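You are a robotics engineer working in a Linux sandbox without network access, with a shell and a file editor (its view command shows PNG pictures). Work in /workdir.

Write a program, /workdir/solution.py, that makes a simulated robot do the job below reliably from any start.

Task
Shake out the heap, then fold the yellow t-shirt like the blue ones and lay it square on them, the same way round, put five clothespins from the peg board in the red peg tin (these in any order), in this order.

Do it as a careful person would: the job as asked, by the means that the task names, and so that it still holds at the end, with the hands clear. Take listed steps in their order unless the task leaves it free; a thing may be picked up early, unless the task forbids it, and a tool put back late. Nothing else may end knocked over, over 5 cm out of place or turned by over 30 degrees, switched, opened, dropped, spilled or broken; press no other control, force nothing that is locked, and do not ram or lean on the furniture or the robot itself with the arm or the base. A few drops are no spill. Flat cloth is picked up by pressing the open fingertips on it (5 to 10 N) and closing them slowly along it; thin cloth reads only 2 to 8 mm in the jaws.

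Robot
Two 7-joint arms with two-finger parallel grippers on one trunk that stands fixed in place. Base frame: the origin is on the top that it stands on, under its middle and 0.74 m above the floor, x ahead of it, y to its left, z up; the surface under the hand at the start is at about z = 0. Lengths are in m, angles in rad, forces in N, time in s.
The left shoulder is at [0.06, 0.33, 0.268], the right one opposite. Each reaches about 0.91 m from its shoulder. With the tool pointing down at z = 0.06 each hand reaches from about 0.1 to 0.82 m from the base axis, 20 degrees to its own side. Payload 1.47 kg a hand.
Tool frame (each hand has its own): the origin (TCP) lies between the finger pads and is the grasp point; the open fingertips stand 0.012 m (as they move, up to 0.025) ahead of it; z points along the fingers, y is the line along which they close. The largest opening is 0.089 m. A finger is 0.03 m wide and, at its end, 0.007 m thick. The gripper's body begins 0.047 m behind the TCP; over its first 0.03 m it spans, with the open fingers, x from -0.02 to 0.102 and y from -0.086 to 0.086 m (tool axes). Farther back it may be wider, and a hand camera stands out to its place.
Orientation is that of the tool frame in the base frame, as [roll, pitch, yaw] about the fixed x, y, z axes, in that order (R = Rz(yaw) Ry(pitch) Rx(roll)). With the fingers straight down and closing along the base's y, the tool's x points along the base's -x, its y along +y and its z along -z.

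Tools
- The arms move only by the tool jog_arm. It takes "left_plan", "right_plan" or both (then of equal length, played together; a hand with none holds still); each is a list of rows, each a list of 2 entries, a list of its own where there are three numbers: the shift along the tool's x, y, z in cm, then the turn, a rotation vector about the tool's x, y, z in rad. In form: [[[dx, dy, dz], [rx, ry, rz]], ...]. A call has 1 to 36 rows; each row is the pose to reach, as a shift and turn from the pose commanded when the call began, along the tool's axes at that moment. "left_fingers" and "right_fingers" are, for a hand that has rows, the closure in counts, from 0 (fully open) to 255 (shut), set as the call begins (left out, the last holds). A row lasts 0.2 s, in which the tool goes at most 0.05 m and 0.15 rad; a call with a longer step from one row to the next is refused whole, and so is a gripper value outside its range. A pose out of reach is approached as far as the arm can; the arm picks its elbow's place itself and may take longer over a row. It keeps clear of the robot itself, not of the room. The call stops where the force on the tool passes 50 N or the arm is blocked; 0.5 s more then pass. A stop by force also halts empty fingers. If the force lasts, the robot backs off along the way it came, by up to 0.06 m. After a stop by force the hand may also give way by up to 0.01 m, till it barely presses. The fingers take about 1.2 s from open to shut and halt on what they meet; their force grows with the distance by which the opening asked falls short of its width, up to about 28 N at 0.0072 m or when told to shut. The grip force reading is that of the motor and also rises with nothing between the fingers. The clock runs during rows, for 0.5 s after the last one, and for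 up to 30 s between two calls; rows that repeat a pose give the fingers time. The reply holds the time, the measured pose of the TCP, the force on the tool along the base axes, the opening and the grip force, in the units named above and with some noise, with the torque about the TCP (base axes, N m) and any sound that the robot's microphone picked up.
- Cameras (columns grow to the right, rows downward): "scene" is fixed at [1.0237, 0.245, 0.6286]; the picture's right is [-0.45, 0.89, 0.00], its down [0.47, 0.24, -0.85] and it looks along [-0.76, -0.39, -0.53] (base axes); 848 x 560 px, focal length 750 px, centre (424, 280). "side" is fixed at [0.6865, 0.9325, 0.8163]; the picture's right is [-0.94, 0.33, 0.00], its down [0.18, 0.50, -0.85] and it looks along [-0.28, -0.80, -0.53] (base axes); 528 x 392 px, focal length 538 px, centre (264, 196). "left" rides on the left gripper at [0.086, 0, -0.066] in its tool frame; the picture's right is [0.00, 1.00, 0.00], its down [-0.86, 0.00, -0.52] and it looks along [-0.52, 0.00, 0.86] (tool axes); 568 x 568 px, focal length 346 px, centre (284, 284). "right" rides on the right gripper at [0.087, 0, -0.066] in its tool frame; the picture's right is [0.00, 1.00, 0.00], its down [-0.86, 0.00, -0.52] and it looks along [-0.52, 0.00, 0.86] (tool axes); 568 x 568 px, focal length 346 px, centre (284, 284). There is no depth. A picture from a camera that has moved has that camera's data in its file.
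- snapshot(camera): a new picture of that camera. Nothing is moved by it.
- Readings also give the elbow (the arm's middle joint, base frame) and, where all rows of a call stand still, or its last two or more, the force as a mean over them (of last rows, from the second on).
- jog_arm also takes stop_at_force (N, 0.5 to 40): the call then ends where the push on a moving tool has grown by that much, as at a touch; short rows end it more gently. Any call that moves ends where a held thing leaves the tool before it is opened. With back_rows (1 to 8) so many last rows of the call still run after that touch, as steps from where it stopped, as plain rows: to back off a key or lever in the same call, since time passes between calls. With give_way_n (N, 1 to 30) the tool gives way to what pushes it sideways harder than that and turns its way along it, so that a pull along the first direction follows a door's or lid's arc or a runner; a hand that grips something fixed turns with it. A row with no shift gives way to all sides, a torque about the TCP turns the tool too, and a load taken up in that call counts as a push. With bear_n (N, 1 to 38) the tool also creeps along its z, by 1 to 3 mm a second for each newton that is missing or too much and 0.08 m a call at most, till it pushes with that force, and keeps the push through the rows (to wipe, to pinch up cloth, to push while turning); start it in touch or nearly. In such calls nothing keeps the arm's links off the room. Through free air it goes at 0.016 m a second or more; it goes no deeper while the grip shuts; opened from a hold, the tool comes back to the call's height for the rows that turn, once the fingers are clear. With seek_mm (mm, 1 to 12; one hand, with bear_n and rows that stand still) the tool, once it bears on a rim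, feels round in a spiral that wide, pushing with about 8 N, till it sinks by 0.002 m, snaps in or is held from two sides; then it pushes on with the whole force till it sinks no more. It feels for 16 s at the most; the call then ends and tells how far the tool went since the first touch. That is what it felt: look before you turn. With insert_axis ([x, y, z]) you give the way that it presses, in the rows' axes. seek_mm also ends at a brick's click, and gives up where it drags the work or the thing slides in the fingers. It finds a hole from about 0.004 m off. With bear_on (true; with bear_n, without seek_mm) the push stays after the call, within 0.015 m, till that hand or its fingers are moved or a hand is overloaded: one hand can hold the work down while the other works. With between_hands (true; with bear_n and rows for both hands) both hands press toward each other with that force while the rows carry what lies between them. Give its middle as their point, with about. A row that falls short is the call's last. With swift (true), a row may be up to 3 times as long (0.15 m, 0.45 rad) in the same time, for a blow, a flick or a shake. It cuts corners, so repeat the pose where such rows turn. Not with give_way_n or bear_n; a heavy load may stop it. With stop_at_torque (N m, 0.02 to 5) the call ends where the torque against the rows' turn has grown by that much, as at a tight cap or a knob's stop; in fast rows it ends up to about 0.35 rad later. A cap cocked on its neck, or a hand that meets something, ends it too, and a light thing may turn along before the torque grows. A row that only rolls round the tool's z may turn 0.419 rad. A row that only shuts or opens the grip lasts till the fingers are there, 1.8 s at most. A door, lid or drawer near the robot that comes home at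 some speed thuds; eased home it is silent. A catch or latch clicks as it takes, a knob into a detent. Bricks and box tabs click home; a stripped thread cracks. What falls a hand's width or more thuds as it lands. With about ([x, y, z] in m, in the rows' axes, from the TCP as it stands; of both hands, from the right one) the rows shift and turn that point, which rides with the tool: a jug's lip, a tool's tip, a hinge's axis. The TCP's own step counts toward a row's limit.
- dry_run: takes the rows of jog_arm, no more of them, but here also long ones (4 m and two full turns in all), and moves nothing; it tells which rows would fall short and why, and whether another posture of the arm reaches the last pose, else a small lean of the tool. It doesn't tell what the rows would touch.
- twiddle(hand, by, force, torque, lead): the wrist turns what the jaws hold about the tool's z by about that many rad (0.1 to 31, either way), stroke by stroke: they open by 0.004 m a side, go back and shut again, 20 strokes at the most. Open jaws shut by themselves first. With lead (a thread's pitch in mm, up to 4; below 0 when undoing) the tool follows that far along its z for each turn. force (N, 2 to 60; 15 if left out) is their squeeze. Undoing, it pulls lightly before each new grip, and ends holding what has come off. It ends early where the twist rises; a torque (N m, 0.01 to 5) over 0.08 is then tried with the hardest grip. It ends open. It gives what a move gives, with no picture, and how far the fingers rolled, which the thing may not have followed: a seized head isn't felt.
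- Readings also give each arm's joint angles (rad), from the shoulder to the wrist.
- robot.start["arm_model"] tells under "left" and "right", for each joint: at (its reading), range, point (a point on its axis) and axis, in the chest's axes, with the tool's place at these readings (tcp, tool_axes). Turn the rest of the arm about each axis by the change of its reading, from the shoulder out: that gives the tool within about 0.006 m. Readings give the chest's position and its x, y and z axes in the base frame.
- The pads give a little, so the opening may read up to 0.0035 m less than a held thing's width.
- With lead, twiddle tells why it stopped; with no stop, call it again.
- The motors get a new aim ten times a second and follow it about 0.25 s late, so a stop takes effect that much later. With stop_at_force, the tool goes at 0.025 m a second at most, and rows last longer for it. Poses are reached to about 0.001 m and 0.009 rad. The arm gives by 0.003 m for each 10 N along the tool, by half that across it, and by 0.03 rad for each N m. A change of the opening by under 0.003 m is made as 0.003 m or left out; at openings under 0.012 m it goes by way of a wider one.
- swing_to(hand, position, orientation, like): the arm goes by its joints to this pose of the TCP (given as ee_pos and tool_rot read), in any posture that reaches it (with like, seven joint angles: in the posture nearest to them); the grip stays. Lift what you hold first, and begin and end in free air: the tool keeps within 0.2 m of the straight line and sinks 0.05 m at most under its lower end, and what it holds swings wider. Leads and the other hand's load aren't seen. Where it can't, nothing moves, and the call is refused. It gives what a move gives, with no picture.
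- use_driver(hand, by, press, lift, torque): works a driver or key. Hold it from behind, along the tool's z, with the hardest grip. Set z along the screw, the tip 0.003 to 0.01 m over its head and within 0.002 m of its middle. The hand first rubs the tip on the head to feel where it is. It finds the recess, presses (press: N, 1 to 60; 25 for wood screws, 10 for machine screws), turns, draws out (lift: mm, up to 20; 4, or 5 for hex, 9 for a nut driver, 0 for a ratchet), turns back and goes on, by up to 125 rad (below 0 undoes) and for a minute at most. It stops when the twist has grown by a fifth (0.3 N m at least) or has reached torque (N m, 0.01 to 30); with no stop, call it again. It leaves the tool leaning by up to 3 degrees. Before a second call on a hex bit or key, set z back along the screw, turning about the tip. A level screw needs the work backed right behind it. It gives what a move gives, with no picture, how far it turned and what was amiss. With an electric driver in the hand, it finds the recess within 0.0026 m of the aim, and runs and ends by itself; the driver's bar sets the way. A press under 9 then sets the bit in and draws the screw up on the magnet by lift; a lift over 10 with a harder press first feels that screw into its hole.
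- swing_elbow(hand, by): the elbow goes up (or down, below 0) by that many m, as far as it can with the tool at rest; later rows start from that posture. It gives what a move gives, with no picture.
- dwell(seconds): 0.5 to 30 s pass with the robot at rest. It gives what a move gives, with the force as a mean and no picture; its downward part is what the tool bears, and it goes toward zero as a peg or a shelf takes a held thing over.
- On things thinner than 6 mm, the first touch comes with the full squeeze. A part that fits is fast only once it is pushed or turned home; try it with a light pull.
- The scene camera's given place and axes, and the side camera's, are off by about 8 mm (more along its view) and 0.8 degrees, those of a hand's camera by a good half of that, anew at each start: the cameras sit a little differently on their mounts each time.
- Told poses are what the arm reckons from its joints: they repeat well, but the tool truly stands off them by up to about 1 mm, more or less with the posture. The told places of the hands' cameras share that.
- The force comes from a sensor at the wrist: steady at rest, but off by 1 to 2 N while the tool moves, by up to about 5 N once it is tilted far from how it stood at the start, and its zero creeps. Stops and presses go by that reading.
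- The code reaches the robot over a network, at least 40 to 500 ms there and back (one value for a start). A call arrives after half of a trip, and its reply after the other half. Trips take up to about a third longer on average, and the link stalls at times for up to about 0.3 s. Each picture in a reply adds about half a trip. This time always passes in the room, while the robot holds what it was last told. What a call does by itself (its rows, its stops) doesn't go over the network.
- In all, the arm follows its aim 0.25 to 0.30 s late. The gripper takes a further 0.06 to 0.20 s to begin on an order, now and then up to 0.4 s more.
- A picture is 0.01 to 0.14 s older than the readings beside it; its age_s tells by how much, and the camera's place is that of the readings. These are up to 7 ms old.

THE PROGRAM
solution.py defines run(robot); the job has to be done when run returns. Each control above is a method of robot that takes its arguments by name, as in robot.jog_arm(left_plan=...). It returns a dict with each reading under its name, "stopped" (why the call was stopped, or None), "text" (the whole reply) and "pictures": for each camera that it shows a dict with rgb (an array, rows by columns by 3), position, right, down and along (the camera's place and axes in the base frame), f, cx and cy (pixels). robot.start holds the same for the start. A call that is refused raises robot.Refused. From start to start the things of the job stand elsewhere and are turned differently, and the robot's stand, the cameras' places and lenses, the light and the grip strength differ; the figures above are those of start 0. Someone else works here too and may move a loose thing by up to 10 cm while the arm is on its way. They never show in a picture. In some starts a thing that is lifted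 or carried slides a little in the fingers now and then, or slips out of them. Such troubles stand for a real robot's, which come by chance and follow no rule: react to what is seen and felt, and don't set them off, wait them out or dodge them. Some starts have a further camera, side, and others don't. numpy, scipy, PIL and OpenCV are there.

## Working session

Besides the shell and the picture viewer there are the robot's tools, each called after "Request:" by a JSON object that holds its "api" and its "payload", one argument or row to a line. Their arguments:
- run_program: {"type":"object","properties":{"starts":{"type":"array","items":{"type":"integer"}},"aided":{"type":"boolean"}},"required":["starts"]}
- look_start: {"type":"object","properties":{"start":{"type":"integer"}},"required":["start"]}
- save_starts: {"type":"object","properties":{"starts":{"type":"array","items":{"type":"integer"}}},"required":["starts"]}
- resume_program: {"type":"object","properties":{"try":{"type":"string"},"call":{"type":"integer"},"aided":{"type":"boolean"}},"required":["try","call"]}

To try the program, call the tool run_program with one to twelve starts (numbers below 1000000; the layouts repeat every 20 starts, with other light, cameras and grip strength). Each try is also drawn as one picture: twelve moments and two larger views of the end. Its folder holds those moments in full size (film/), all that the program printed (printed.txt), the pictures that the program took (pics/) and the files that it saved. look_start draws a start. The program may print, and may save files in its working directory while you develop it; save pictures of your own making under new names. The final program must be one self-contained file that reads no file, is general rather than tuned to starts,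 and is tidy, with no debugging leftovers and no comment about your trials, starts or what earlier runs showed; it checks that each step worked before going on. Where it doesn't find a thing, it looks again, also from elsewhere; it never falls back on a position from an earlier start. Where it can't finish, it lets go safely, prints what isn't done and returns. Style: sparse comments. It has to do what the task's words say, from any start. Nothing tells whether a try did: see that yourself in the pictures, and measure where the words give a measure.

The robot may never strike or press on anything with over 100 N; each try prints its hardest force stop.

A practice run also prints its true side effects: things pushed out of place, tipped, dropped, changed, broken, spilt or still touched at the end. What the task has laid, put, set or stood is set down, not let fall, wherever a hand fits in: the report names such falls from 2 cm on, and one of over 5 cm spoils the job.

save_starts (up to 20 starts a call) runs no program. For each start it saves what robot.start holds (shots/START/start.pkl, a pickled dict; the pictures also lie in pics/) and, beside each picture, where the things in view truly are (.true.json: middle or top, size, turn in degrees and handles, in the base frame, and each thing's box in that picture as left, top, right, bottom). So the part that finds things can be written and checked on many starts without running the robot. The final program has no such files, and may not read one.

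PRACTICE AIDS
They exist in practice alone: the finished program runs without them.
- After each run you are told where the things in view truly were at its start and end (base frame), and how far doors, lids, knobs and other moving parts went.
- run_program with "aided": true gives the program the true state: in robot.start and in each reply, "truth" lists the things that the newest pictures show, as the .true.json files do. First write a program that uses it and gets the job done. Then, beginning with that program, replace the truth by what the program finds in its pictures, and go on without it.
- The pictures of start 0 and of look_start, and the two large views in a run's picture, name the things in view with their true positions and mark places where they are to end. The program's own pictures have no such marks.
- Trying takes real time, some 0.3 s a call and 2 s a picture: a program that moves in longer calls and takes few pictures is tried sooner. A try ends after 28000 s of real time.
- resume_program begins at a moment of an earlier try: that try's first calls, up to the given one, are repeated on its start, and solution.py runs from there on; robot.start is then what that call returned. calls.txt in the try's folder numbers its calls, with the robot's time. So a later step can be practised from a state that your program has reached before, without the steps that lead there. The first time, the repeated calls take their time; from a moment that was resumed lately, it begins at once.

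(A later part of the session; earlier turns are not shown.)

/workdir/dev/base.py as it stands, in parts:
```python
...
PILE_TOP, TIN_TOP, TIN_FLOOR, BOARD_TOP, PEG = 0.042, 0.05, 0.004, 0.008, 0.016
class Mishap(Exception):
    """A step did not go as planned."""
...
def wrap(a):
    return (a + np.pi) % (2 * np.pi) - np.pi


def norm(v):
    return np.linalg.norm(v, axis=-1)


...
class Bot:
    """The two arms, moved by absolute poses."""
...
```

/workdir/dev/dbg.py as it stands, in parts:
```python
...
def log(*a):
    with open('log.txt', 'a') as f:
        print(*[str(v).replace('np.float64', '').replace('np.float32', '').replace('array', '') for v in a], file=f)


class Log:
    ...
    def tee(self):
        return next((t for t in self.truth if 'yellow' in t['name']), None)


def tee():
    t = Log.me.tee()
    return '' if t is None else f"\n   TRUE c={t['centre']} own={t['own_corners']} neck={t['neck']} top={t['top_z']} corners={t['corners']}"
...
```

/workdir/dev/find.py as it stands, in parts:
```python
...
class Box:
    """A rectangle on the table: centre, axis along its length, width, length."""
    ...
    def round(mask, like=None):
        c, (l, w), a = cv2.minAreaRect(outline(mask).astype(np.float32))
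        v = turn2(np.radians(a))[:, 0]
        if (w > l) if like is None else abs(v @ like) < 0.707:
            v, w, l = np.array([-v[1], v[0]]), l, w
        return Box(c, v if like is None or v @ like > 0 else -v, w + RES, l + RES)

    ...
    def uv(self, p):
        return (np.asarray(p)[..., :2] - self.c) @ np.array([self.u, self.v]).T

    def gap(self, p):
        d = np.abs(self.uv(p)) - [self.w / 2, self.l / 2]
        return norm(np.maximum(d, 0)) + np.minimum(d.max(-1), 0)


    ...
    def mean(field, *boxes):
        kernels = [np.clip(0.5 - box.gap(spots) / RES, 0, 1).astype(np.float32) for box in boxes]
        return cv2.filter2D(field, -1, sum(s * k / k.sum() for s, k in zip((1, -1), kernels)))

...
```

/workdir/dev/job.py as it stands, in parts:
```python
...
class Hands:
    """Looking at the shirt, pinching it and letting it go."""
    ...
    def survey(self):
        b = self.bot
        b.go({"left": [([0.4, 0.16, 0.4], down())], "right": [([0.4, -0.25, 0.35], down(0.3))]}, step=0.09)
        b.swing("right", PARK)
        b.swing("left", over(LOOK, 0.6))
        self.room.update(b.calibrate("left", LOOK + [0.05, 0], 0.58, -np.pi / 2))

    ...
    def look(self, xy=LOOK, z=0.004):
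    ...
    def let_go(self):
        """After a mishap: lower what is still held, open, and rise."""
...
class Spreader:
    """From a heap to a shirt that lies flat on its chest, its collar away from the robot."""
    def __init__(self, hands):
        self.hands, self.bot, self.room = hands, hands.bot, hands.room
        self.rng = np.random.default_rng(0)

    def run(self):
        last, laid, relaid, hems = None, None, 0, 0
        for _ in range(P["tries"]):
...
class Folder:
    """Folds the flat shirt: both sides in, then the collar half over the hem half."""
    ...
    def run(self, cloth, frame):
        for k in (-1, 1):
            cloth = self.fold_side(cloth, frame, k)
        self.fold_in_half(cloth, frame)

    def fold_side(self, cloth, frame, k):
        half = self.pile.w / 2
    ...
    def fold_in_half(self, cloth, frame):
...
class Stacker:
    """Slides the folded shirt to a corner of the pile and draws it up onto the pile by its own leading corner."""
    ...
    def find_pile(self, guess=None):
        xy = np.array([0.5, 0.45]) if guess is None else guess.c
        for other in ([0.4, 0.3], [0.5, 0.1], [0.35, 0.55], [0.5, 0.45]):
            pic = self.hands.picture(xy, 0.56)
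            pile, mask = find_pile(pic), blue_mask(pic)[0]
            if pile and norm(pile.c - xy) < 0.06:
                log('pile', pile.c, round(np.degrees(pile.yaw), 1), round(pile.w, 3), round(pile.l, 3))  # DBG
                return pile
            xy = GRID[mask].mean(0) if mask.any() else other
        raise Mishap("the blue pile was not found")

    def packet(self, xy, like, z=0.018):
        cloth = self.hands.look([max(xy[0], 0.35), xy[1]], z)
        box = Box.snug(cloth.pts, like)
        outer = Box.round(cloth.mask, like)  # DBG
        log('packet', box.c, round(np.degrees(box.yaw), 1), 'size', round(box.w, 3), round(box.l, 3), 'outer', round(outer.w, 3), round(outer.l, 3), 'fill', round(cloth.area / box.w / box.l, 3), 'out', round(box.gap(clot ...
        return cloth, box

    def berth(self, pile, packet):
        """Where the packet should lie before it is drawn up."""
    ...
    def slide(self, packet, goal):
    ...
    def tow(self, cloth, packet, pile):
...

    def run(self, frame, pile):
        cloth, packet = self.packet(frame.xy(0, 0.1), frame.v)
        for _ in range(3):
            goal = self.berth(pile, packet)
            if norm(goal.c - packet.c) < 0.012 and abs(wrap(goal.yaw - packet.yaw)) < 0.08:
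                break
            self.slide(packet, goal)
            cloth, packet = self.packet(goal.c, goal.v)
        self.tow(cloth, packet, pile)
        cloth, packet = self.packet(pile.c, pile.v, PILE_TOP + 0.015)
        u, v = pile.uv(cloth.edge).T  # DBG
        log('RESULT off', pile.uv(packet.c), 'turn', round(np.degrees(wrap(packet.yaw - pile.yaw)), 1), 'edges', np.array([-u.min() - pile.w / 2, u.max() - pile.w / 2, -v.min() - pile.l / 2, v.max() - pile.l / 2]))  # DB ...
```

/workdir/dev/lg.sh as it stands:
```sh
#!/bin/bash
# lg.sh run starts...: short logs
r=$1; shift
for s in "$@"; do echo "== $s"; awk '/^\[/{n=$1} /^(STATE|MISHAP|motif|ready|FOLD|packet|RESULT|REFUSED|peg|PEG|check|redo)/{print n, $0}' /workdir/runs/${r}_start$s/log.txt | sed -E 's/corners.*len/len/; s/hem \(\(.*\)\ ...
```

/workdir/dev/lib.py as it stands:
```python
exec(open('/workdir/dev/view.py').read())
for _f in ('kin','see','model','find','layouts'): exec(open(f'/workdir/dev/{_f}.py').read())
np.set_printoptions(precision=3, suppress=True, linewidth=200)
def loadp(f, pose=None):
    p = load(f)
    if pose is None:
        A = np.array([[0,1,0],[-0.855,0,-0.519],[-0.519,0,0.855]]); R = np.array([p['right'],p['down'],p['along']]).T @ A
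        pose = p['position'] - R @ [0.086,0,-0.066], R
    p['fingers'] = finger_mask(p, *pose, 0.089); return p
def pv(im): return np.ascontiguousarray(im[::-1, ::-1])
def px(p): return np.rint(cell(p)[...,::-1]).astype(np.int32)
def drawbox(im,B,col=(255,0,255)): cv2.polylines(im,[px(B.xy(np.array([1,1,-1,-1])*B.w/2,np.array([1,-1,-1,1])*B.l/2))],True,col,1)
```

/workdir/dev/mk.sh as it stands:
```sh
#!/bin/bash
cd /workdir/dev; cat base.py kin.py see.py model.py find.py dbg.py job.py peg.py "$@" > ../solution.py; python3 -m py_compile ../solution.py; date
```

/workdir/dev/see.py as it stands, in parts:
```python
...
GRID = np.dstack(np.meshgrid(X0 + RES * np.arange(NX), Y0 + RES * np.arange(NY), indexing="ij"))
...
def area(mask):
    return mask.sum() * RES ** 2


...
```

```bash
cd /workdir/dev; cp job.py old/job17.py; python3 - <<'E'
s=open('job.py').read()
s=s.replace("""        self.fold_in_half(cloth, frame)

""","""        for attempt in range(3):
            try:
                return self.fold_in_half(cloth, frame)
            except Mishap as mishap:
                log('MISHAP', mishap)  # DBG
                self.hands.let_go()
                cloth = self.hands.look()
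                if attempt == 2 or np.ptp(frame.uv(cloth.edge)[:, 1]) < 0.37:
                    raise

""",1)
a=s.index("    def run(self, frame, pile):")
s=s[:a]+'''    def flaw(self, cloth, packet, ease):
        """What keeps the folded shirt from being neat; ease widens the margins."""
        outer, motif = Box.round(cloth.mask, packet.v), GRID[cloth.motif]
        if abs(packet.w - self.pile.w - 0.004) > 0.018 + ease or abs(outer.l - self.pile.l - 0.01) > 0.02 + ease:
            return "the folded shirt has not the size of the blue ones"
        if cloth.area < (0.935 - 2 * ease) * packet.w * packet.l or packet.gap(cloth.edge).max() > 0.014 + ease:
            return "the folded shirt is not square"
        if area(cloth.motif) < 0.0034 - 0.1 * ease or abs(packet.uv(motif.mean(0))[0]) > 0.02 + ease:
            return "the folded shirt does not show its chest smoothly"

    def run(self, frame, ease):
        cloth, packet = self.packet(frame.xy(0, 0.1), frame.v)
        for slides in range(5):
            flaw = self.flaw(cloth, packet, ease + 0.002 * bool(slides))
            if flaw:
                raise Mishap(flaw)
            self.find_pile()
            goal = self.berth(self.pile, packet)
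            if slides == 4 or (norm(goal.c - packet.c) < 0.012 and abs(wrap(goal.yaw - packet.yaw)) < 0.08):
                break
            self.slide(packet, goal)
            cloth, packet = self.packet(goal.c, goal.v)
        pile = self.pile
        self.tow(cloth, packet, pile)
        cloth, packet = self.packet(pile.c, pile.v, PILE_TOP + 0.015)
        u, v = pile.uv(cloth.edge).T  # DBG
        log('RESULT off', pile.uv(packet.c), 'turn', round(np.degrees(wrap(packet.yaw - pile.yaw)), 1), 'edges', np.array([-u.min() - pile.w / 2, u.max() - pile.w / 2, -v.min() - pile.l / 2, v.max() - pile.l / 2]), self.flaw(cloth, packet, 0))  # DBG
'''
s=s.replace("""        self.hands, self.bot, self.room = hands, hands.bot, hands.room

    def find_pile(self, guess=None):
        xy = np.array([0.5, 0.45]) if guess is None else guess.c
""","""        self.hands, self.bot, self.pile = hands, hands.bot, None

    def find_pile(self):
        xy = self.pile.c if self.pile else np.array([0.5, 0.45])
""")
s=s.replace("""  # DBG
                return pile
""","""  # DBG
                self.pile = pile
                return pile
""")
s=s.replace("""'motif', round(area(cloth.motif), 4), tee())""","""'motif', round(area(cloth.motif), 4), box.uv(GRID[cloth.motif].mean(0)), tee())""")
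open('job.py','w').write(s)
E
cat > main.py <<'E'


P = dict(Ws=-0.001, Wh=0.007, dv=0.01, sv=0.1, hv=0.04, top=0.234, hin=0.028, slant=0.15, wide=0.004, fan=0.25, turn=-0.065, lead=[-0.005, 0.011], tries=14)


def run(robot):
    robot = Log(robot)  # DBG
    bot = Bot(robot)
    hands = Hands(bot)
    stacker = Stacker(hands)
    hands.survey()
    pile = stacker.find_pile()
    for ease in (0, 0.002):
        try:
            cloth, frame = Spreader(hands).run()
            log('FOLD')  # DBG
            Folder(hands, pile).run(cloth, frame)
            stacker.run(frame, ease)
            break
        except Mishap as mishap:
            log('redo', mishap)  # DBG
            hands.let_go()
E
./mk.sh main.py; cat fs.py
```

```text
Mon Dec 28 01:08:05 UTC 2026
# fs.py run starts: the last N plan views of each try, cropped round the shirt
exec(open('/workdir/dev/lib.py').read())
pre=sys.argv[1]; N=int(os.environ.get('N',8)); E=int(os.environ.get('E',0)); rows=[]
for s in sys.argv[2:]:
    ims=[]
    fs=[f for f in pics(f'{pre}_start{s}','left') if load(f)['along'][2]<-0.95]
    for f in fs[len(fs)-N-E:len(fs)-E]:
        p=loadp(f); c=Cloth(p)
        if not c.found: continue
        big=c.area>0.055; r=0.25 if big else 0.16; z=0.055 if c.centre[1]>0.41 else 0.004 if big else 0.018
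        m=Cloth(p,z).centre
        ims.append(label(ortho(p,z,x=(m[0]-r,m[0]+r),y=(m[1]-r,m[1]+r),res=2*r/(1880//N)),s+' '+os.path.basename(f)[:3]))
    rows.append(ims)
tile(rows)
```

Request:
{"api": "run_program", "payload": {
  "starts": [0,1,2,3,4,5,6,7,8,9],
  "aided": true
}}

```text
start 0: the program ran to its end; ended at 291 s after 150 calls; force stops 0; side effects: none; picture: runs/023_start0/film.png
truly, at the start (base frame, m): yellow t-shirt middle [0.427, 0.139, 0.035], its own corners (two of the hem, then the upper outer ends) [[0.383, 0.147, 0.001], [0.433, 0.167, 0.002], [0.543, 0.149, 0.001], [0.387, 0.082, 0.001]], the middle of its top edge [0.457, 0.14, 0.057], 18% lying open; clothespin middle [0.554, -0.382, 0.016], turned 0.0 degrees; peg tin top [0.247, -0.099, 0.004], turned 90.0 degrees; clothespin middle [0.556, -0.335, 0.016], turned -174.0 degrees; clothespin middle [0.541, -0.195, 0.016], turned -172.0 degrees; clothespin middle [0.549, -0.288, 0.016], turned 5.0 degrees; clothespin middle [0.551, -0.241, 0.016], turned -179.0 degrees; washing tub middle [0.304, -0.313, 0.035], turned -1.0 degrees; peg board middle [0.551, -0.288, 0.004], turned -176.0 degrees; red peg tin middle [0.247, -0.099, 0.025], turned 90.0 degrees
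truly, at the end (base frame, m): yellow t-shirt middle [0.382, 0.186, 0.016], its own corners (two of the hem, then the upper outer ends) [[0.487, 0.304, 0.002], [0.407, 0.241, 0.044], [0.19, 0.141, 0.001], [0.568, 0.253, 0.003]], the middle of its top edge [0.369, 0.267, 0.021], 42% lying open; clothespin middle [0.554, -0.382, 0.016], turned 0.0 degrees; peg tin top [0.247, -0.11, 0.004], turned 90.0 degrees; clothespin middle [0.556, -0.335, 0.016], turned -174.0 degrees; clothespin middle [0.541, -0.195, 0.016], turned -172.0 degrees; clothespin middle [0.549, -0.288, 0.016], turned 5.0 degrees; clothespin middle [0.551, -0.241, 0.016], turned -179.0 degrees; washing tub middle [0.304, -0.313, 0.035], turned -1.0 degrees; red peg tin middle [0.247, -0.11, 0.025], turned 90.0 degrees; peg board middle [0.551, -0.288, 0.004], turned -176.0 degrees

start 1: the program ran to its end; ended at 267 s after 159 calls; force stops 0; side effects: none; picture: runs/023_start1/film.png
truly, at the start (base frame, m): yellow t-shirt middle [0.549, 0.137, 0.032], its own corners (two of the hem, then the upper outer ends) [[0.545, 0.216, 0.001], [0.553, 0.144, 0.001], [0.451, 0.087, 0.001], [0.626, 0.192, 0.001]], the middle of its top edge [0.526, 0.052, 0.006], 21% lying open; clothespin middle [0.636, -0.166, 0.016], turned -171.0 degrees; peg tin top [0.337, -0.141, 0.004], turned 96.0 degrees; clothespin middle [0.653, -0.306, 0.016], turned -173.0 degrees; clothespin middle [0.651, -0.353, 0.016], turned 1.0 degrees; clothespin middle [0.647, -0.212, 0.016], turned -178.0 degrees; clothespin middle [0.645, -0.259, 0.016], turned 6.0 degrees; red peg tin middle [0.337, -0.141, 0.025], turned 96.0 degrees
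truly, at the end (base frame, m): yellow t-shirt middle [0.559, 0.541, 0.046], its own corners (two of the hem, then the upper outer ends) [[0.477, 0.479, 0.042], [0.458, 0.55, 0.051], [0.548, 0.548, 0.054], [0.597, 0.523, 0.053]], the middle of its top edge [0.452, 0.507, 0.041], 28% lying open; clothespin middle [0.636, -0.166, 0.016], turned -171.0 degrees; peg tin top [0.337, -0.141, 0.004], turned 96.0 degrees; clothespin middle [0.653, -0.306, 0.016], turned -173.0 degrees; clothespin middle [0.651, -0.353, 0.016], turned 1.0 degrees; clothespin middle [0.647, -0.212, 0.016], turned -178.0 degrees; clothespin middle [0.645, -0.259, 0.016], turned 6.0 degrees; washing tub middle [0.363, -0.327, 0.035], turned -2.0 degrees; red peg tin middle [0.337, -0.141, 0.025], turned 96.0 degrees

start 2: the program ran to its end; ended at 221 s after 119 calls; force stops 0; side effects: none; picture: runs/023_start2/film.png
truly, at the start (base frame, m): yellow t-shirt middle [0.531, 0.143, 0.032], its own corners (two of the hem, then the upper outer ends) [[0.535, 0.064, 0.001], [0.527, 0.136, 0.001], [0.629, 0.192, 0.001], [0.454, 0.088, 0.001]], the middle of its top edge [0.554, 0.228, 0.006], 20% lying open; clothespin middle [0.601, -0.207, 0.016], turned -20.0 degrees; peg tin top [0.361, -0.105, 0.004], turned 80.0 degrees; clothespin middle [0.594, -0.254, 0.016], turned -13.0 degrees; clothespin middle [0.62, -0.163, 0.016], turned 164.0 degrees; clothespin middle [0.63, -0.117, 0.016], turned -15.0 degrees; clothespin middle [0.649, -0.074, 0.016], turned 159.0 degrees; red peg tin middle [0.361, -0.105, 0.025], turned 80.0 degrees; washing tub middle [0.316, -0.322, 0.035], turned -2.0 degrees; peg board middle [0.618, -0.163, 0.004], turned -17.0 degrees
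truly, at the end (base frame, m): yellow t-shirt middle [0.4, 0.139, 0.011], its own corners (two of the hem, then the upper outer ends) [[0.239, 0.268, 0.019], [0.529, 0.282, 0.014], [0.578, 0.091, 0.001], [0.213, 0.122, 0.001]], the middle of its top edge [0.422, 0.121, 0.002], 53% lying open; clothespin middle [0.601, -0.207, 0.016], turned -20.0 degrees; peg tin top [0.361, -0.105, 0.004], turned 80.0 degrees; clothespin middle [0.594, -0.254, 0.016], turned -13.0 degrees; clothespin middle [0.62, -0.163, 0.016], turned 164.0 degrees; clothespin middle [0.63, -0.117, 0.016], turned -15.0 degrees; clothespin middle [0.649, -0.074, 0.016], turned 159.0 degrees; folded blue t-shirt middle [0.534, 0.5, 0.031], turned 116.0 degrees; folded blue t-shirt middle [0.532, 0.51, 0.01], turned 113.0 degrees; red peg tin middle [0.361, -0.105, 0.025], turned 80.0 degrees; peg board middle [0.618, -0.163, 0.004], turned -17.0 degrees

start 3: the program ran to its end; ended at 183 s after 118 calls; force stops 0; side effects: none; picture: runs/023_start3/film.png
truly, at the start (base frame, m): yellow t-shirt middle [0.527, 0.139, 0.035], its own corners (two of the hem, then the upper outer ends) [[0.483, 0.147, 0.001], [0.533, 0.167, 0.002], [0.643, 0.149, 0.001], [0.487, 0.082, 0.001]], the middle of its top edge [0.557, 0.14, 0.057], 18% lying open; clothespin middle [0.678, -0.109, 0.016], turned 170.0 degrees; peg tin top [0.321, -0.098, 0.004], turned 81.0 degrees; clothespin middle [0.667, -0.155, 0.016], turned -4.0 degrees; clothespin middle [0.655, -0.248, 0.016], turned -9.0 degrees; clothespin middle [0.666, -0.202, 0.016], turned 175.0 degrees; clothespin middle [0.657, -0.296, 0.016], turned -2.0 degrees; washing tub middle [0.369, -0.331, 0.035], turned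 -1.0 degrees; red peg tin middle [0.321, -0.098, 0.025], turned 81.0 degrees; peg board middle [0.664, -0.202, 0.004], turned -6.0 degrees
truly, at the end (base frame, m): yellow t-shirt middle [0.37, 0.147, 0.015], its own corners (two of the hem, then the upper outer ends) [[0.22, 0.272, 0.013], [0.53, 0.255, 0.007], [0.532, 0.148, 0.004], [0.19, 0.144, 0.001]], the middle of its top edge [0.384, 0.106, 0.001], 45% lying open; clothespin middle [0.678, -0.109, 0.016], turned 170.0 degrees; peg tin top [0.321, -0.098, 0.004], turned 81.0 degrees; clothespin middle [0.667, -0.155, 0.016], turned -4.0 degrees; clothespin middle [0.655, -0.248, 0.016], turned -9.0 degrees; clothespin middle [0.666, -0.202, 0.016], turned 175.0 degrees; clothespin middle [0.657, -0.296, 0.016], turned -2.0 degrees; red peg tin middle [0.321, -0.098, 0.025], turned 81.0 degrees; folded blue t-shirt middle [0.528, 0.544, 0.031], turned 75.0 degrees; folded blue t-shirt middle [0.532, 0.553, 0.01], turned 73.0 degrees

start 4: the program ran to its end; ended at 557 s after 287 calls; force stops 0; side effects: none; picture: runs/023_start4/film.png
truly, at the start (base frame, m): yellow t-shirt middle [0.531, 0.143, 0.032], its own corners (two of the hem, then the upper outer ends) [[0.535, 0.064, 0.001], [0.527, 0.136, 0.001], [0.629, 0.192, 0.001], [0.454, 0.088, 0.001]], the middle of its top edge [0.554, 0.227, 0.006], 20% lying open; clothespin middle [0.639, -0.215, 0.016], turned -7.0 degrees; peg tin top [0.326, -0.129, 0.004], turned 84.0 degrees; clothespin middle [0.636, -0.262, 0.016], turned 174.0 degrees; clothespin middle [0.624, -0.308, 0.016], turned -12.0 degrees; clothespin middle [0.65, -0.121, 0.016], turned 176.0 degrees; clothespin middle [0.651, -0.169, 0.016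], turned 169.0 degrees; washing tub middle [0.392, -0.312, 0.035], turned -1.0 degrees; red peg tin middle [0.326, -0.129, 0.025], turned 84.0 degrees; peg board middle [0.641, -0.215, 0.004], turned 172.0 degrees
truly, at the end (base frame, m): yellow t-shirt middle [0.341, 0.192, 0.012], its own corners (two of the hem, then the upper outer ends) [[0.241, 0.2, 0.015], [0.271, 0.281, 0.012], [0.334, 0.164, 0.016], [0.359, 0.186, 0.005]], the middle of its top edge [0.238, 0.23, 0.01], 31% lying open; clothespin middle [0.639, -0.215, 0.016], turned -7.0 degrees; peg tin top [0.326, -0.129, 0.004], turned 84.0 degrees; clothespin middle [0.636, -0.262, 0.016], turned 174.0 degrees; clothespin middle [0.624, -0.308, 0.016], turned -12.0 degrees; clothespin middle [0.65, -0.121, 0.016], turned 176.0 degrees; clothespin middle [0.651, -0.169, 0.016], turned 169.0 degrees; washing tub middle [0.392, -0.312, 0.035], turned -1.0 degrees; red peg tin middle [0.326, -0.129, 0.025], turned 84.0 degrees

start 5: the program ran to its end; ended at 327 s after 179 calls; force stops 0; side effects: none; picture: runs/023_start5/film.png
truly, at the start (base frame, m): yellow t-shirt middle [0.549, 0.137, 0.032], its own corners (two of the hem, then the upper outer ends) [[0.545, 0.216, 0.001], [0.553, 0.144, 0.001], [0.451, 0.087, 0.001], [0.626, 0.192, 0.001]], the middle of its top edge [0.526, 0.052, 0.006], 21% lying open; clothespin middle [0.626, -0.115, 0.016], turned -173.0 degrees; peg tin top [0.381, -0.093, 0.004], turned 68.0 degrees; clothespin middle [0.634, -0.303, 0.016], turned -1.0 degrees; clothespin middle [0.632, -0.209, 0.016], turned 4.0 degrees; clothespin middle [0.638, -0.256, 0.016], turned -175.0 degrees; clothespin middle [0.635, -0.162, 0.016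], turned 180.0 degrees; washing tub middle [0.345, -0.329, 0.035], turned -1.0 degrees; red peg tin middle [0.381, -0.093, 0.025], turned 68.0 degrees
truly, at the end (base frame, m): yellow t-shirt middle [0.49, 0.538, 0.053], its own corners (two of the hem, then the upper outer ends) [[0.402, 0.469, 0.049], [0.387, 0.539, 0.053], [0.478, 0.611, 0.05], [0.522, 0.444, 0.055]], the middle of its top edge [0.389, 0.512, 0.048], 30% lying open; clothespin middle [0.626, -0.115, 0.016], turned -173.0 degrees; peg tin top [0.381, -0.093, 0.004], turned 68.0 degrees; clothespin middle [0.634, -0.303, 0.016], turned -1.0 degrees; clothespin middle [0.632, -0.209, 0.016], turned 4.0 degrees; clothespin middle [0.638, -0.256, 0.016], turned -175.0 degrees; clothespin middle [0.635, -0.162, 0.016], turned 180.0 degrees; washing tub middle [0.345, -0.329, 0.035], turned -1.0 degrees; red peg tin middle [0.381, -0.093, 0.025], turned 68.0 degrees

start 6: the program ran to its end; ended at 346 s after 158 calls; force stops 0; side effects: none; picture: runs/023_start6/film.png
truly, at the start (base frame, m): yellow t-shirt middle [0.549, 0.137, 0.032], its own corners (two of the hem, then the upper outer ends) [[0.545, 0.216, 0.001], [0.553, 0.144, 0.001], [0.451, 0.087, 0.001], [0.626, 0.192, 0.001]], the middle of its top edge [0.526, 0.052, 0.006], 21% lying open; clothespin middle [0.624, -0.168, 0.016], turned -172.0 degrees; peg tin top [0.349, -0.115, 0.004], turned 77.0 degrees; clothespin middle [0.662, -0.352, 0.016], turned 16.0 degrees; clothespin middle [0.646, -0.308, 0.016], turned 9.0 degrees; clothespin middle [0.642, -0.26, 0.016], turned -167.0 degrees; clothespin middle [0.628, -0.215, 0.016], turned 14.0 degrees; washing tub middle [0.385, -0.32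, 0.035], turned 2.0 degrees; red peg tin middle [0.349, -0.115, 0.025], turned 77.0 degrees; peg board middle [0.64, -0.261, 0.004], turned 12.0 degrees
truly, at the end (base frame, m): yellow t-shirt middle [0.577, 0.54, 0.051], its own corners (two of the hem, then the upper outer ends) [[0.5, 0.472, 0.039], [0.477, 0.546, 0.047], [0.576, 0.571, 0.054], [0.573, 0.494, 0.057]], the middle of its top edge [0.475, 0.518, 0.039], 29% lying open; clothespin middle [0.624, -0.168, 0.016], turned -172.0 degrees; peg tin top [0.349, -0.115, 0.004], turned 77.0 degrees; clothespin middle [0.662, -0.352, 0.016], turned 16.0 degrees; clothespin middle [0.646, -0.308, 0.016], turned 9.0 degrees; clothespin middle [0.642, -0.26, 0.016], turned -167.0 degrees; clothespin middle [0.628, -0.215, 0.016], turned 14.0 degrees; washing tub middle [0.385, -0.32, 0.035], turned 2.0 degrees; red peg tin middle [0.349, -0.115, 0.025], turned 77.0 degrees

start 7: the program ran to its end; ended at 523 s after 280 calls; force stops 0; side effects: none; picture: runs/023_start7/film.png
truly, at the start (base frame, m): yellow t-shirt middle [0.553, 0.14, 0.035], its own corners (two of the hem, then the upper outer ends) [[0.597, 0.133, 0.001], [0.547, 0.113, 0.002], [0.437, 0.13, 0.001], [0.593, 0.198, 0.001]], the middle of its top edge [0.523, 0.14, 0.057], 18% lying open; clothespin middle [0.589, -0.322, 0.016], turned -28.0 degrees; peg tin top [0.381, -0.126, 0.004], turned 79.0 degrees; clothespin middle [0.629, -0.237, 0.016], turned -23.0 degrees; clothespin middle [0.665, -0.15, 0.016], turned 160.0 degrees; clothespin middle [0.653, -0.196, 0.016], turned 153.0 degrees; clothespin middle [0.614, -0.281, 0.016], turned 158.0 degrees; washing tub middle [0.336, -0.317, 0.035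], turned -2.0 degrees; red peg tin middle [0.381, -0.126, 0.025], turned 79.0 degrees; peg board middle [0.631, -0.237, 0.004], turned 156.0 degrees
truly, at the end (base frame, m): yellow t-shirt middle [0.396, 0.186, 0.014], its own corners (two of the hem, then the upper outer ends) [[0.294, 0.189, 0.008], [0.321, 0.254, 0.008], [0.418, 0.237, 0.007], [0.41, 0.078, 0.019]], the middle of its top edge [0.288, 0.223, 0.011], 32% lying open; clothespin middle [0.589, -0.322, 0.016], turned -28.0 degrees; peg tin top [0.381, -0.126, 0.004], turned 79.0 degrees; clothespin middle [0.629, -0.237, 0.016], turned -23.0 degrees; clothespin middle [0.665, -0.15, 0.016], turned 160.0 degrees; clothespin middle [0.653, -0.196, 0.016], turned 153.0 degrees; clothespin middle [0.614, -0.281, 0.016], turned 158.0 degrees; washing tub middle [0.336, -0.317, 0.035], turned -2.0 degrees; red peg tin middle [0.381, -0.126, 0.025], turned 79.0 degrees

start 8: the program ran to its end; ended at 661 s after 321 calls; force stops 0; side effects: none; picture: runs/023_start8/film.png
truly, at the start (base frame, m): yellow t-shirt middle [0.527, 0.139, 0.035], its own corners (two of the hem, then the upper outer ends) [[0.483, 0.147, 0.001], [0.533, 0.167, 0.002], [0.643, 0.149, 0.001], [0.487, 0.082, 0.001]], the middle of its top edge [0.557, 0.14, 0.057], 18% lying open; clothespin middle [0.635, -0.343, 0.016], turned -10.0 degrees; peg tin top [0.33, -0.115, 0.004], turned 73.0 degrees; clothespin middle [0.657, -0.156, 0.016], turned 178.0 degrees; clothespin middle [0.648, -0.249, 0.016], turned -5.0 degrees; clothespin middle [0.659, -0.203, 0.016], turned 171.0 degrees; clothespin middle [0.647, -0.297, 0.016], turned 176.0 degrees; washing tub middle [0.371, -0.329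, 0.035], turned 2.0 degrees; red peg tin middle [0.33, -0.115, 0.025], turned 73.0 degrees
truly, at the end (base frame, m): yellow t-shirt middle [0.556, 0.536, 0.051], its own corners (two of the hem, then the upper outer ends) [[0.486, 0.464, 0.04], [0.454, 0.557, 0.053], [0.514, 0.543, 0.046], [0.62, 0.505, 0.056]], the middle of its top edge [0.451, 0.507, 0.038], 28% lying open; clothespin middle [0.635, -0.343, 0.016], turned -10.0 degrees; peg tin top [0.33, -0.115, 0.004], turned 73.0 degrees; clothespin middle [0.657, -0.156, 0.016], turned 178.0 degrees; clothespin middle [0.648, -0.249, 0.016], turned -5.0 degrees; clothespin middle [0.659, -0.203, 0.016], turned 171.0 degrees; clothespin middle [0.647, -0.297, 0.016], turned 176.0 degrees; washing tub middle [0.371, -0.329, 0.035], turned 2.0 degrees; red peg tin middle [0.33, -0.115, 0.025], turned 73.0 degrees

start 9: the program ran to its end; ended at 853 s after 451 calls; force stops 1, the hardest at 50 N; side effects: none; picture: runs/023_start9/film.png
truly, at the start (base frame, m): yellow t-shirt middle [0.549, 0.137, 0.032], its own corners (two of the hem, then the upper outer ends) [[0.545, 0.216, 0.001], [0.553, 0.144, 0.001], [0.451, 0.088, 0.001], [0.626, 0.192, 0.001]], the middle of its top edge [0.526, 0.052, 0.006], 21% lying open; clothespin middle [0.622, -0.185, 0.016], turned -163.0 degrees; peg tin top [0.374, -0.113, 0.004], turned 89.0 degrees; clothespin middle [0.643, -0.277, 0.016], turned 14.0 degrees; clothespin middle [0.639, -0.229, 0.016], turned -170.0 degrees; clothespin middle [0.657, -0.322, 0.016], turned -165.0 degrees; clothespin middle [0.662, -0.369, 0.016], turned 9.0 degrees; washing tub middle [0.378, -0.314, 0.035], turned -1.0 degrees; peg board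 middle [0.645, -0.276, 0.004], turned -167.0 degrees; red peg tin middle [0.374, -0.113, 0.025], turned 89.0 degrees
truly, at the end (base frame, m): yellow t-shirt middle [0.474, 0.136, 0.008], its own corners (two of the hem, then the upper outer ends) [[0.267, 0.15, 0.006], [0.269, 0.217, 0.015], [0.552, 0.091, 0.021], [0.571, 0.142, 0.018]], the middle of its top edge [0.663, 0.105, 0.005], 51% lying open; clothespin middle [0.622, -0.185, 0.016], turned -163.0 degrees; peg tin top [0.374, -0.113, 0.004], turned 89.0 degrees; clothespin middle [0.643, -0.277, 0.016], turned 14.0 degrees; clothespin middle [0.639, -0.229, 0.016], turned -170.0 degrees; clothespin middle [0.657, -0.322, 0.016], turned -165.0 degrees; clothespin middle [0.662, -0.369, 0.016], turned 9.0 degrees; washing tub middle [0.378, -0.314, 0.035], turned -1.0 degrees; red peg tin middle [0.374, -0.113, 0.025], turned 89.0 degrees
```

```bash
cd /workdir/dev; W=165 ./lg.sh 023 0 2 3 | grep -v motif | sed 's/^\(\[[0-9]*\]\) None /\1 /' | cut -c1-140
```

```text
== 0
[13] score 0.37 area 0.026 hem False len 0.218 up False 
[24] tip score 0.53 area 0.04 hem False len 0.258 up False 
[35] tip score 0.82 area 0.063 hem False len 0.436 up False 
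[52] ends score 0.89 area 0.082 hem None len 0.486 up False 
[63] tip score 0.75 area 0.063 hem False len 0.486 up False 
[78] ends score 0.9 area 0.085 hem YES len 0.509 up False 
[97] flat True score 0.81 area 0.117 hem False len 0.456 up False 
[107] MISHAP a move fell short
[109] MISHAP a move fell short
[111] MISHAP a move fell short
[113] MISHAP a move fell short
[115] MISHAP a move fell short
[117] MISHAP a move fell short
[119] MISHAP a move fell short
[120] redo the shirt could not be spread out
[122] MISHAP a move fell short
[124] MISHAP a move fell short
[126] MISHAP a move fell short
[128] MISHAP a move fell short
[130] MISHAP a move fell short
[132] MISHAP a move fell short
[134] MISHAP a move fell short
[136] MISHAP a move fell short
[138] MISHAP a move fell short
[140] MISHAP a move fell short
[142] MISHAP a move fell short
[144] MISHAP a move fell short
[146] MISHAP a move fell short
[148] MISHAP a move fell short
[149] redo the shirt could not be spread out
== 2
[13] score 0.37 area 0.026 hem False len 0.241 up False 
[24] tip score 0.7 area 0.052 hem False len 0.463 up True 
[39] ends score 0.96 area 0.098 hem YES len 0.48 up False 
[57] flat True score 0.96 area 0.14 hem YES len 0.504 up True 
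[70] MISHAP a move fell short
[72] MISHAP a move fell short
[74] MISHAP a move fell short
[76] MISHAP a move fell short
[78] MISHAP a move fell short
[80] MISHAP a move fell short
[82] MISHAP a move fell short
[84] MISHAP a move fell short
[86] MISHAP a move fell short
[88] MISHAP a move fell short
[89] redo the shirt could not be spread out
[91] MISHAP a move fell short
[93] MISHAP a move fell short
[95] MISHAP a move fell short
[97] MISHAP a move fell short
[99] MISHAP a move fell short
[101] MISHAP a move fell short
[103] MISHAP a move fell short
[105] MISHAP a move fell short
[107] MISHAP a move fell short
[109] MISHAP a move fell short
[111] MISHAP a move fell short
[113] MISHAP a move fell short
[115] MISHAP a move fell short
[117] MISHAP a move fell short
[118] redo the shirt could not be spread out
== 3
[13] score 0.36 area 0.025 hem False len 0.21 up False 
[24] tip score 0.54 area 0.04 hem False len 0.273 up False 
[35] tip score 0.77 area 0.055 hem False len 0.423 up False 
[54] ends score 0.95 area 0.099 hem YES len 0.487 up False 
[69] MISHAP a move fell short
[71] MISHAP a move fell short
[73] MISHAP a move fell short
[75] MISHAP a move fell short
[77] MISHAP a move fell short
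[79] MISHAP a move fell short
[81] MISHAP a move fell short
[83] MISHAP a move fell short
[85] MISHAP a move fell short
[87] MISHAP a move fell short
[88] redo the shirt could not be spread out
[90] MISHAP a move fell short
[92] MISHAP a move fell short
[94] MISHAP a move fell short
[96] MISHAP a move fell short
[98] MISHAP a move fell short
[100] MISHAP a move fell short
[102] MISHAP a move fell short
[104] MISHAP a move fell short
[106] MISHAP a move fell short
[108] MISHAP a move fell short
[110] MISHAP a move fell short
[112] MISHAP a move fell short
[114] MISHAP a move fell short
[116] MISHAP a move fell short
[117] redo the shirt could not be spread out
```

```bash
cd /workdir/dev; sed -n '/^\[66\]/,/^\[73\]/p' ../runs/023_start2/log.txt | cut -c1-420;  sed -n '/^\[104\]/,/^\[108\]/p' ../runs/023_start0/log.txt | cut -c1-420; for s in 0 1 2 3 4 5 6 7 8 9; do tail -40 ../runs/023_start$s/log.txt | grep -o "^\[[0-9]*\].*real=[0-9]* t=[0-9.]*" | tail -1; done
```

```text
[66] jog_arm real=837 t=144.5 swift=True left_plan=8 right_plan=8
      l p=[0.4485, 0.3111, 0.5647] o=0.0035 F=[0.1, -0.6, -0.3] q=[0.265, -0.012, -0.213, 1.03, -0.003, 2.072, -1.518] ez=0.5622
      r p=[0.4445, 0.0231, 0.567] o=0.004 F=[0.1, 1.1, -0.1] q=[-0.073, 0.274, 1.155, 0.939, -0.349, 1.73, -0.667] ez=0.544
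site [0.39 0.24] 1.57 clear 0.049 score 0.0
[67] jog_arm real=880 t=149.3 swift=True left_plan=15 right_plan=15
      l p=[0.254, 0.2375, 0.0422] o=0.0035 F=[0.7, -0.4, -0.1] q=[0.038, -0.353, 0.475, 2.958, 0.255, 0.717, 0.265] ez=0.559
      r p=[0.5284, 0.2346, 0.0434] o=0.004 F=[-0.4, 0.0, -0.1] q=[0.487, 1.255, 0.894, 0.922, -0.934, 1.141, -1.93] ez=0.3279
[68] jog_arm real=900 t=151.9 left_plan=1 left_fingers=180 right_plan=1 right_fingers=180
      l p=[0.2541, 0.2376, 0.0421] o=0.0256 F=[0.1, -0.5, 0.0] q=[0.038, -0.353, 0.475, 2.958, 0.255, 0.717, 0.265] ez=0.559
      r p=[0.527, 0.2351, 0.0416] o=0.0259 F=[0.1, 0.0, 0.2] q=[0.487, 1.255, 0.892, 0.927, -0.935, 1.138, -1.927] ez=0.3279
[69] jog_arm real=918 t=154.7 left_plan=4 right_plan=4
      l p=[0.2538, 0.2743, 0.0804] o=0.0256 F=[0.0, -0.4, -0.5] q=[-0.003, -0.574, 0.363, 2.971, 0.208, 0.925, 0.147] ez=0.541
      r p=[0.526, 0.2692, 0.0789] o=0.0259 F=[0.1, -0.1, 0.0] q=[0.883, 1.361, 0.171, 0.337, -0.178, 1.299, -2.199] ez=0.2781
[70] jog_arm real=921 t=156.8 swift=True left_plan=11 left_fingers=0 right_plan=11 right_fingers=0
      l p=[0.2606, 0.2634, 0.1704] o=0.0888 F=[0.3, -0.3, -0.6] q=[0.03, -0.852, 0.311, 2.843, 0.188, 1.244, 0.159] ez=0.4991
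      r p=[0.5105, 0.2489, 0.131] o=0.0888 F=[0.1, -0.1, 0.2] q=[0.925, 1.494, 0.176, -0.072, -0.183, 1.578, -2.229] ez=0.2392
      right hand out of reach, approached as far as the arm can: row 2 (row 2: joint 4 at its end (1 is at the shoulder); short by 0.07 m and 0.332 rad)
MISHAP a move fell short
[71] jog_arm real=923 t=158.0 left_plan=1 right_plan=1
      l p=[0.2606, 0.2634, 0.1703] o=0.0888 F=[0.2, -0.1, -0.7] q=[0.03, -0.852, 0.311, 2.843, 0.188, 1.244, 0.159] ez=0.4991
      r p=[0.5098, 0.2476, 0.1363] o=0.0888 F=[0.2, 0.1, 0.2] q=[0.925, 1.491, 0.176, -0.08, -0.183, 1.588, -2.231] ez=0.2399
      right hand out of reach, approached as far as the arm can: row 1 (row 1: joint 4 at its end (1 is at the shoulder); short by 0.03 m and 0.0 rad)
[72] jog_arm real=924 t=159.4 swift=True left_plan=11 left_fingers=0 right_plan=11 right_fingers=0
      l p=[0.2657, 0.2541, 0.207] o=0.0888 F=[0.1, 0.2, -0.5] q=[0.045, -0.927, 0.302, 2.78, 0.187, 1.312, 0.176] ez=0.4841
      r p=[0.5093, 0.246, 0.1371] o=0.0888 F=[0.1, 0.1, 0.1] q=[0.923, 1.482, 0.178, -0.07, -0.182, 1.595, -2.218] ez=0.243
      right hand out of reach, approached as far as the arm can: row 2 (row 2: joint 4 at its end (1 is at the shoulder); short by 0.067 m and 0.314 rad)
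MISHAP a move fell short
[73] jog_arm real=926 t=160.7 left_plan=1 right_plan=1
[104] jog_arm real=1450 t=231.6 swift=True left_plan=19
      l p=[0.191, 0.1098, 0.0448] o=0.004 F=[0.5, 0.3, 0.3] q=[0.075, -0.552, 1.152, 2.901, 0.82, 0.723, 2.534] ez=0.5289
[105] jog_arm real=1468 t=233.9 left_plan=1 left_fingers=180
      l p=[0.1906, 0.1108, 0.0448] o=0.026 F=[0.2, 0.0, 0.2] q=[0.079, -0.555, 1.148, 2.904, 0.822, 0.723, 2.532] ez=0.5281
[106] jog_arm real=1478 t=235.7 left_plan=4
      l p=[0.1585, 0.0932, 0.0831] o=0.026 F=[0.0, -0.1, 0.2] q=[0.269, -0.75, 1.03, 2.871, 0.805, 0.955, 2.651] ez=0.501
[107] jog_arm real=1482 t=237.6 swift=True left_plan=14 left_fingers=0 right_plan=14 right_fingers=0
      l p=[0.2009, 0.1168, 0.2311] o=0.0887 F=[0.3, -0.3, 0.0] q=[-0.674, -1.906, 0.735, 2.566, 0.988, 2.15, 3.058] ez=0.2079
      r p=[0.2793, -0.2993, 0.2997] o=0.0887 F=[0.1, -0.5, 0.0] q=[0.042, -0.923, 0.061, 2.543, 0.047, 1.518, -0.126] ez=0.487
      left hand out of reach, approached as far as the arm can: row 5 (row 5: the arm would meet the robot's body; short by 0.023 m and 0.244 rad)
MISHAP a move fell short
[108] jog_arm real=1483 t=238.8 left_plan=1 right_plan=1
[150] jog_arm real=1559 t=291.2
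[159] snapshot real=1532 t=
[119] jog_arm real=1001 t=220.6
[118] jog_arm real=912 t=183.0
[287] jog_arm real=2864 t=557.2
[179] snapshot real=1898 t=
[158] snapshot real=1950 t=
[280] jog_arm real=2957 t=522.9
[321] snapshot real=3639 t=
[451] jog_arm real=4624 t=852.8
```

```bash
cd /workdir/dev; W=215 ./lg.sh 023 1 4 5 6 7 8 9 | grep -v "] motif" | sed -E 's/^(\[[0-9]*\]) None /\1 /; s/score /s/; s/area /a/; s/ up False//; s/hem (False|None) //; s/len [0-9.]+//; s/packet \[[^]]*\] [-0-9.]+/packet/' | awk '{if ($2 ~ /^(tip|ends|sleeves|s0|flat)/) printf "%s;", $0; else print $0}' | cut -c1-600
```

```text
== 1
[13] s0.43 a0.03  ;[24] tip s0.83 a0.07  ;[41] ends s0.94 a0.093  up True ;[58] sleeves s0.93 a0.099 hem YES  ;[73] s0.81 a0.07 hem YES  ;[88] flat True s0.95 a0.144 hem YES  ;[88] ready sleeves 0.202 length 0.436 width 0.316 reach 0.669
[88] FOLD
[136] packet size 0.203 0.212 outer 0.208 0.218 fill 0.955 out 0.006 motif 0.0039 [0.007 0.053] 
[147] packet size 0.202 0.213 outer 0.207 0.222 fill 0.955 out 0.008 motif 0.0038 [0.005 0.054] 
[159] packet size 0.195 0.206 outer 0.199 0.217 fill 0.95 out 0.009 motif 0.0045 [0.006 0.059] 
[159] RESULT off [0.007 0.006] turn -2.0 edges [-0.002  0.015 -0.005  0.002] None
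== 4
[11] s0.42 a0.029  ;[22] tip s0.75 a0.057  ;[33] tip s0.71 a0.056  ;[51] ends s0.94 a0.104 hem YES  ;[67] s0.8 a0.065 hem YES  ;[82] flat True s0.9 a0.14 hem YES  ;[82] ready sleeves 0.187 length 0.447 width 0.305 reach 0.631
[82] FOLD
[131] packet size 0.231 0.209 outer 0.239 0.215 fill 0.947 out 0.004 motif 0.0042 [-0.002  0.069] 
[131] redo the folded shirt has not the size of the blue ones
[134] s0.59 a0.048  up True ;[145] tip s0.6 a0.043  ;[156] tip s0.77 a0.063  ;[174] ends s0.66 a0.054  up True ;[185] tip s0.69 a0.059  ;[204] ends s0.92 a0.102  ;[222] sleeves s0.96 a0.105 hem YES  ;[238] flat True s0.91 a0.141 hem YES  ;[238] ready sleeves 0.204 length 0.442 width 0.323 reach 0.645
[238] FOLD
[286] packet size 0.224 0.208 outer 0.236 0.219 fill 0.944 out 0.008 motif 0.0044 [-0.002  0.061] 
[286] redo the folded shirt has not the size of the blue ones
== 5
[13] s0.43 a0.03  ;[24] tip s0.79 a0.068  up True ;[41] ends s0.94 a0.101  up True ;[59] sleeves s0.94 a0.101 hem YES  ;[74] flat True s0.84 a0.126 hem YES  up True ;[91] s0.8 a0.071 hem YES  ;[106] flat True s0.94 a0.141 hem YES  ;[106] ready sleeves 0.186 length 0.431 width 0.318 reach 0.708
[106] FOLD
[155] packet size 0.2 0.211 outer 0.206 0.222 fill 0.955 out 0.011 motif 0.0041 [0.008 0.056] 
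[167] packet size 0.2 0.212 outer 0.205 0.221 fill 0.955 out 0.009 motif 0.004 [0.009 0.058] 
[179] packet size 0.206 0.207 outer 0.212 0.214 fill 0.957 out 0.005 motif 0.004 [-0.003  0.065] 
[179] RESULT off [-0.013 -0.004] turn -10.5 edges [ 0.031  0.006  0.007 -0.   ] None
== 6
[13] s0.42 a0.03  ;[24] tip s0.76 a0.065  up True ;[41] ends s0.93 a0.097  up True ;[56] sleeves s0.95 a0.098 hem YES  ;[71] s0.75 a0.062 hem YES  ;[86] flat True s0.92 a0.135 hem YES  ;[86] ready sleeves 0.19 length 0.417 width 0.319 reach 0.68
[86] FOLD
[134] packet size 0.197 0.21 outer 0.203 0.222 fill 0.948 out 0.011 motif 0.004 [0.004 0.047] 
[146] packet size 0.196 0.21 outer 0.203 0.222 fill 0.953 out 0.011 motif 0.0039 [0.004 0.049] 
[158] packet size 0.195 0.202 outer 0.199 0.212 fill 0.955 out 0.008 motif 0.0041 [-0.006  0.054] 
[158] RESULT off [-0.007  0.003] turn -7.5 edges [ 0.019  0.003 -0.002  0.004] None
== 7
[13] s0.35 a0.024  ;[24] tip s0.55 a0.039  ;[36] tip s0.7 a0.05  ;[47] tip s0.8 a0.066  ;[65] ends s0.89 a0.079 hem YES  ;[81] s0.87 a0.115 hem YES  ;[96] flat True s0.89 a0.132 hem YES  ;[96] ready sleeves 0.187 length 0.426 width 0.291 reach 0.674
[96] FOLD
[145] packet size 0.233 0.201 outer 0.245 0.214 fill 0.883 out 0.011 motif 0.0041 [-0.013  0.057] 
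[145] redo the folded shirt has not the size of the blue ones
[148] s0.55 a0.043  up True ;[160] tip s0.74 a0.058  ;[175] ends s0.78 a0.065  up True ;[186] tip s0.74 a0.064  ;[201] ends s0.93 a0.093  ;[215] sleeves s0.94 a0.106 hem YES  ;[231] flat True s0.89 a0.136 hem YES  ;[231] ready sleeves 0.198 length 0.443 width 0.311 reach 0.674
[231] FOLD
[279] packet size 0.23 0.207 outer 0.244 0.212 fill 0.929 out 0.008 motif 0.0036 [-0.011  0.069] 
[279] redo the folded shirt has not the size of the blue ones
== 8
[13] s0.37 a0.026  ;[24] tip s0.48 a0.035  ;[35] tip s0.76 a0.059  ;[46] tip s0.68 a0.052  ;[62] ends s0.93 a0.095 hem YES  up True ;[79] flat True s0.88 a0.131 hem YES  ;[79] ready sleeves 0.193 length 0.435 width 0.31 reach 0.672
[79] FOLD
[127] packet size 0.219 0.209 outer 0.228 0.22 fill 0.916 out 0.008 motif 0.0037 [0.01  0.063] 
[127] redo the folded shirt has not the size of the blue ones
[130] s0.54 a0.044  up True ;[141] tip s0.66 a0.047  ;[152] tip s0.78 a0.064  up True ;[167] ends s0.72 a0.06  up True ;[178] tip s0.71 a0.053  up True ;[189] tip s0.76 a0.06  up True ;[205] ends s0.94 a0.081 hem YES  up True ;[220] s0.88 a0.087 hem YES  up True ;[235] s0.8 a0.071 hem YES  ;[250] flat True s0.9 a0.13 hem YES  ;[250] ready sleeves 0.2 length 0.406 width 0.312 reach 0.654
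[250] FOLD
[298] packet size 0.204 0.202 outer 0.205 0.212 fill 0.951 out 0.004 motif 0.0037 [-0.012  0.055] 
[309] packet size 0.201 0.205 outer 0.203 0.217 fill 0.95 out 0.005 motif 0.0037 [-0.012  0.056] 
[321] packet size 0.204 0.197 outer 0.206 0.208 fill 0.95 out 0.007 motif 0.004 [-0.015  0.063] 
[321] RESULT off [-0.012  0.001] turn -6.0 edges [ 0.029  0.006 -0.007 -0.003] None
== 9
[11] s0.4 a0.027  ;[22] tip s0.66 a0.05  up True ;[33] tip s0.56 a0.039  ;[52] ends s0.9 a0.088  ;[63] tip s0.9 a0.083 hem YES  ;[86] s0.95 a0.111 hem YES  ;[99] MISHAP a move fell short
[102] s0.65 a0.048  ;[113] tip s0.72 a0.053  ;[132] ends s0.78 a0.068  ;[143] tip s0.68 a0.057  ;[161] ends s0.94 a0.097  ;[177] sleeves s0.93 a0.096 hem YES  ;[192] flat True s0.88 a0.132 hem YES  ;[192] ready sleeves 0.188 length 0.434 width 0.311 reach 0.661
[192] FOLD
[243] packet size 0.231 0.208 outer 0.24 0.216 fill 0.919 out 0.005 motif 0.0026 [0.004 0.056] 
[243] redo the folded shirt has not the size of the blue ones
[246] s0.58 a0.046  up True ;[257] tip s0.56 a0.04  up True ;[268] tip s0.7 a0.055  ;[279] tip s0.77 a0.06  ;[296] ends s0.94 a0.088  ;[307] tip s0.69 a0.056  ;[327] ends s0.95 a0.1  ;[345] sleeves s0.95 a0.101 hem YES  ;[360] flat True s0.9 a0.136 hem YES  ;[360] ready sleeves 0.163 length 0.439 width 0.315 reach 0.648
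[365] MISHAP stopped in row 3 (left hand): the force on the tool passed its limit at 50 N (the readings are from after the stop); the commanded pose is now the measured one
[369] flat True s0.9 a0.135 hem YES  ;[369] ready sleeves 0.163 length 0.434 width 0.318 reach 0.645
[384] flat True s0.94 a0.142 hem YES  ;[384] ready sleeves 0.217 length 0.435 width 0.32 reach 0.662
[384] FOLD
[426] MISHAP the pinch caught no cloth
[436] MISHAP the pinch caught no cloth
[446] MISHAP the pinch caught no cloth
[450] redo the pinch caught no cloth
```

```bash
cd /workdir/dev; N=9 python3 fs.py 023 1 4 5 6 7 9
```

```text
(no output)
```

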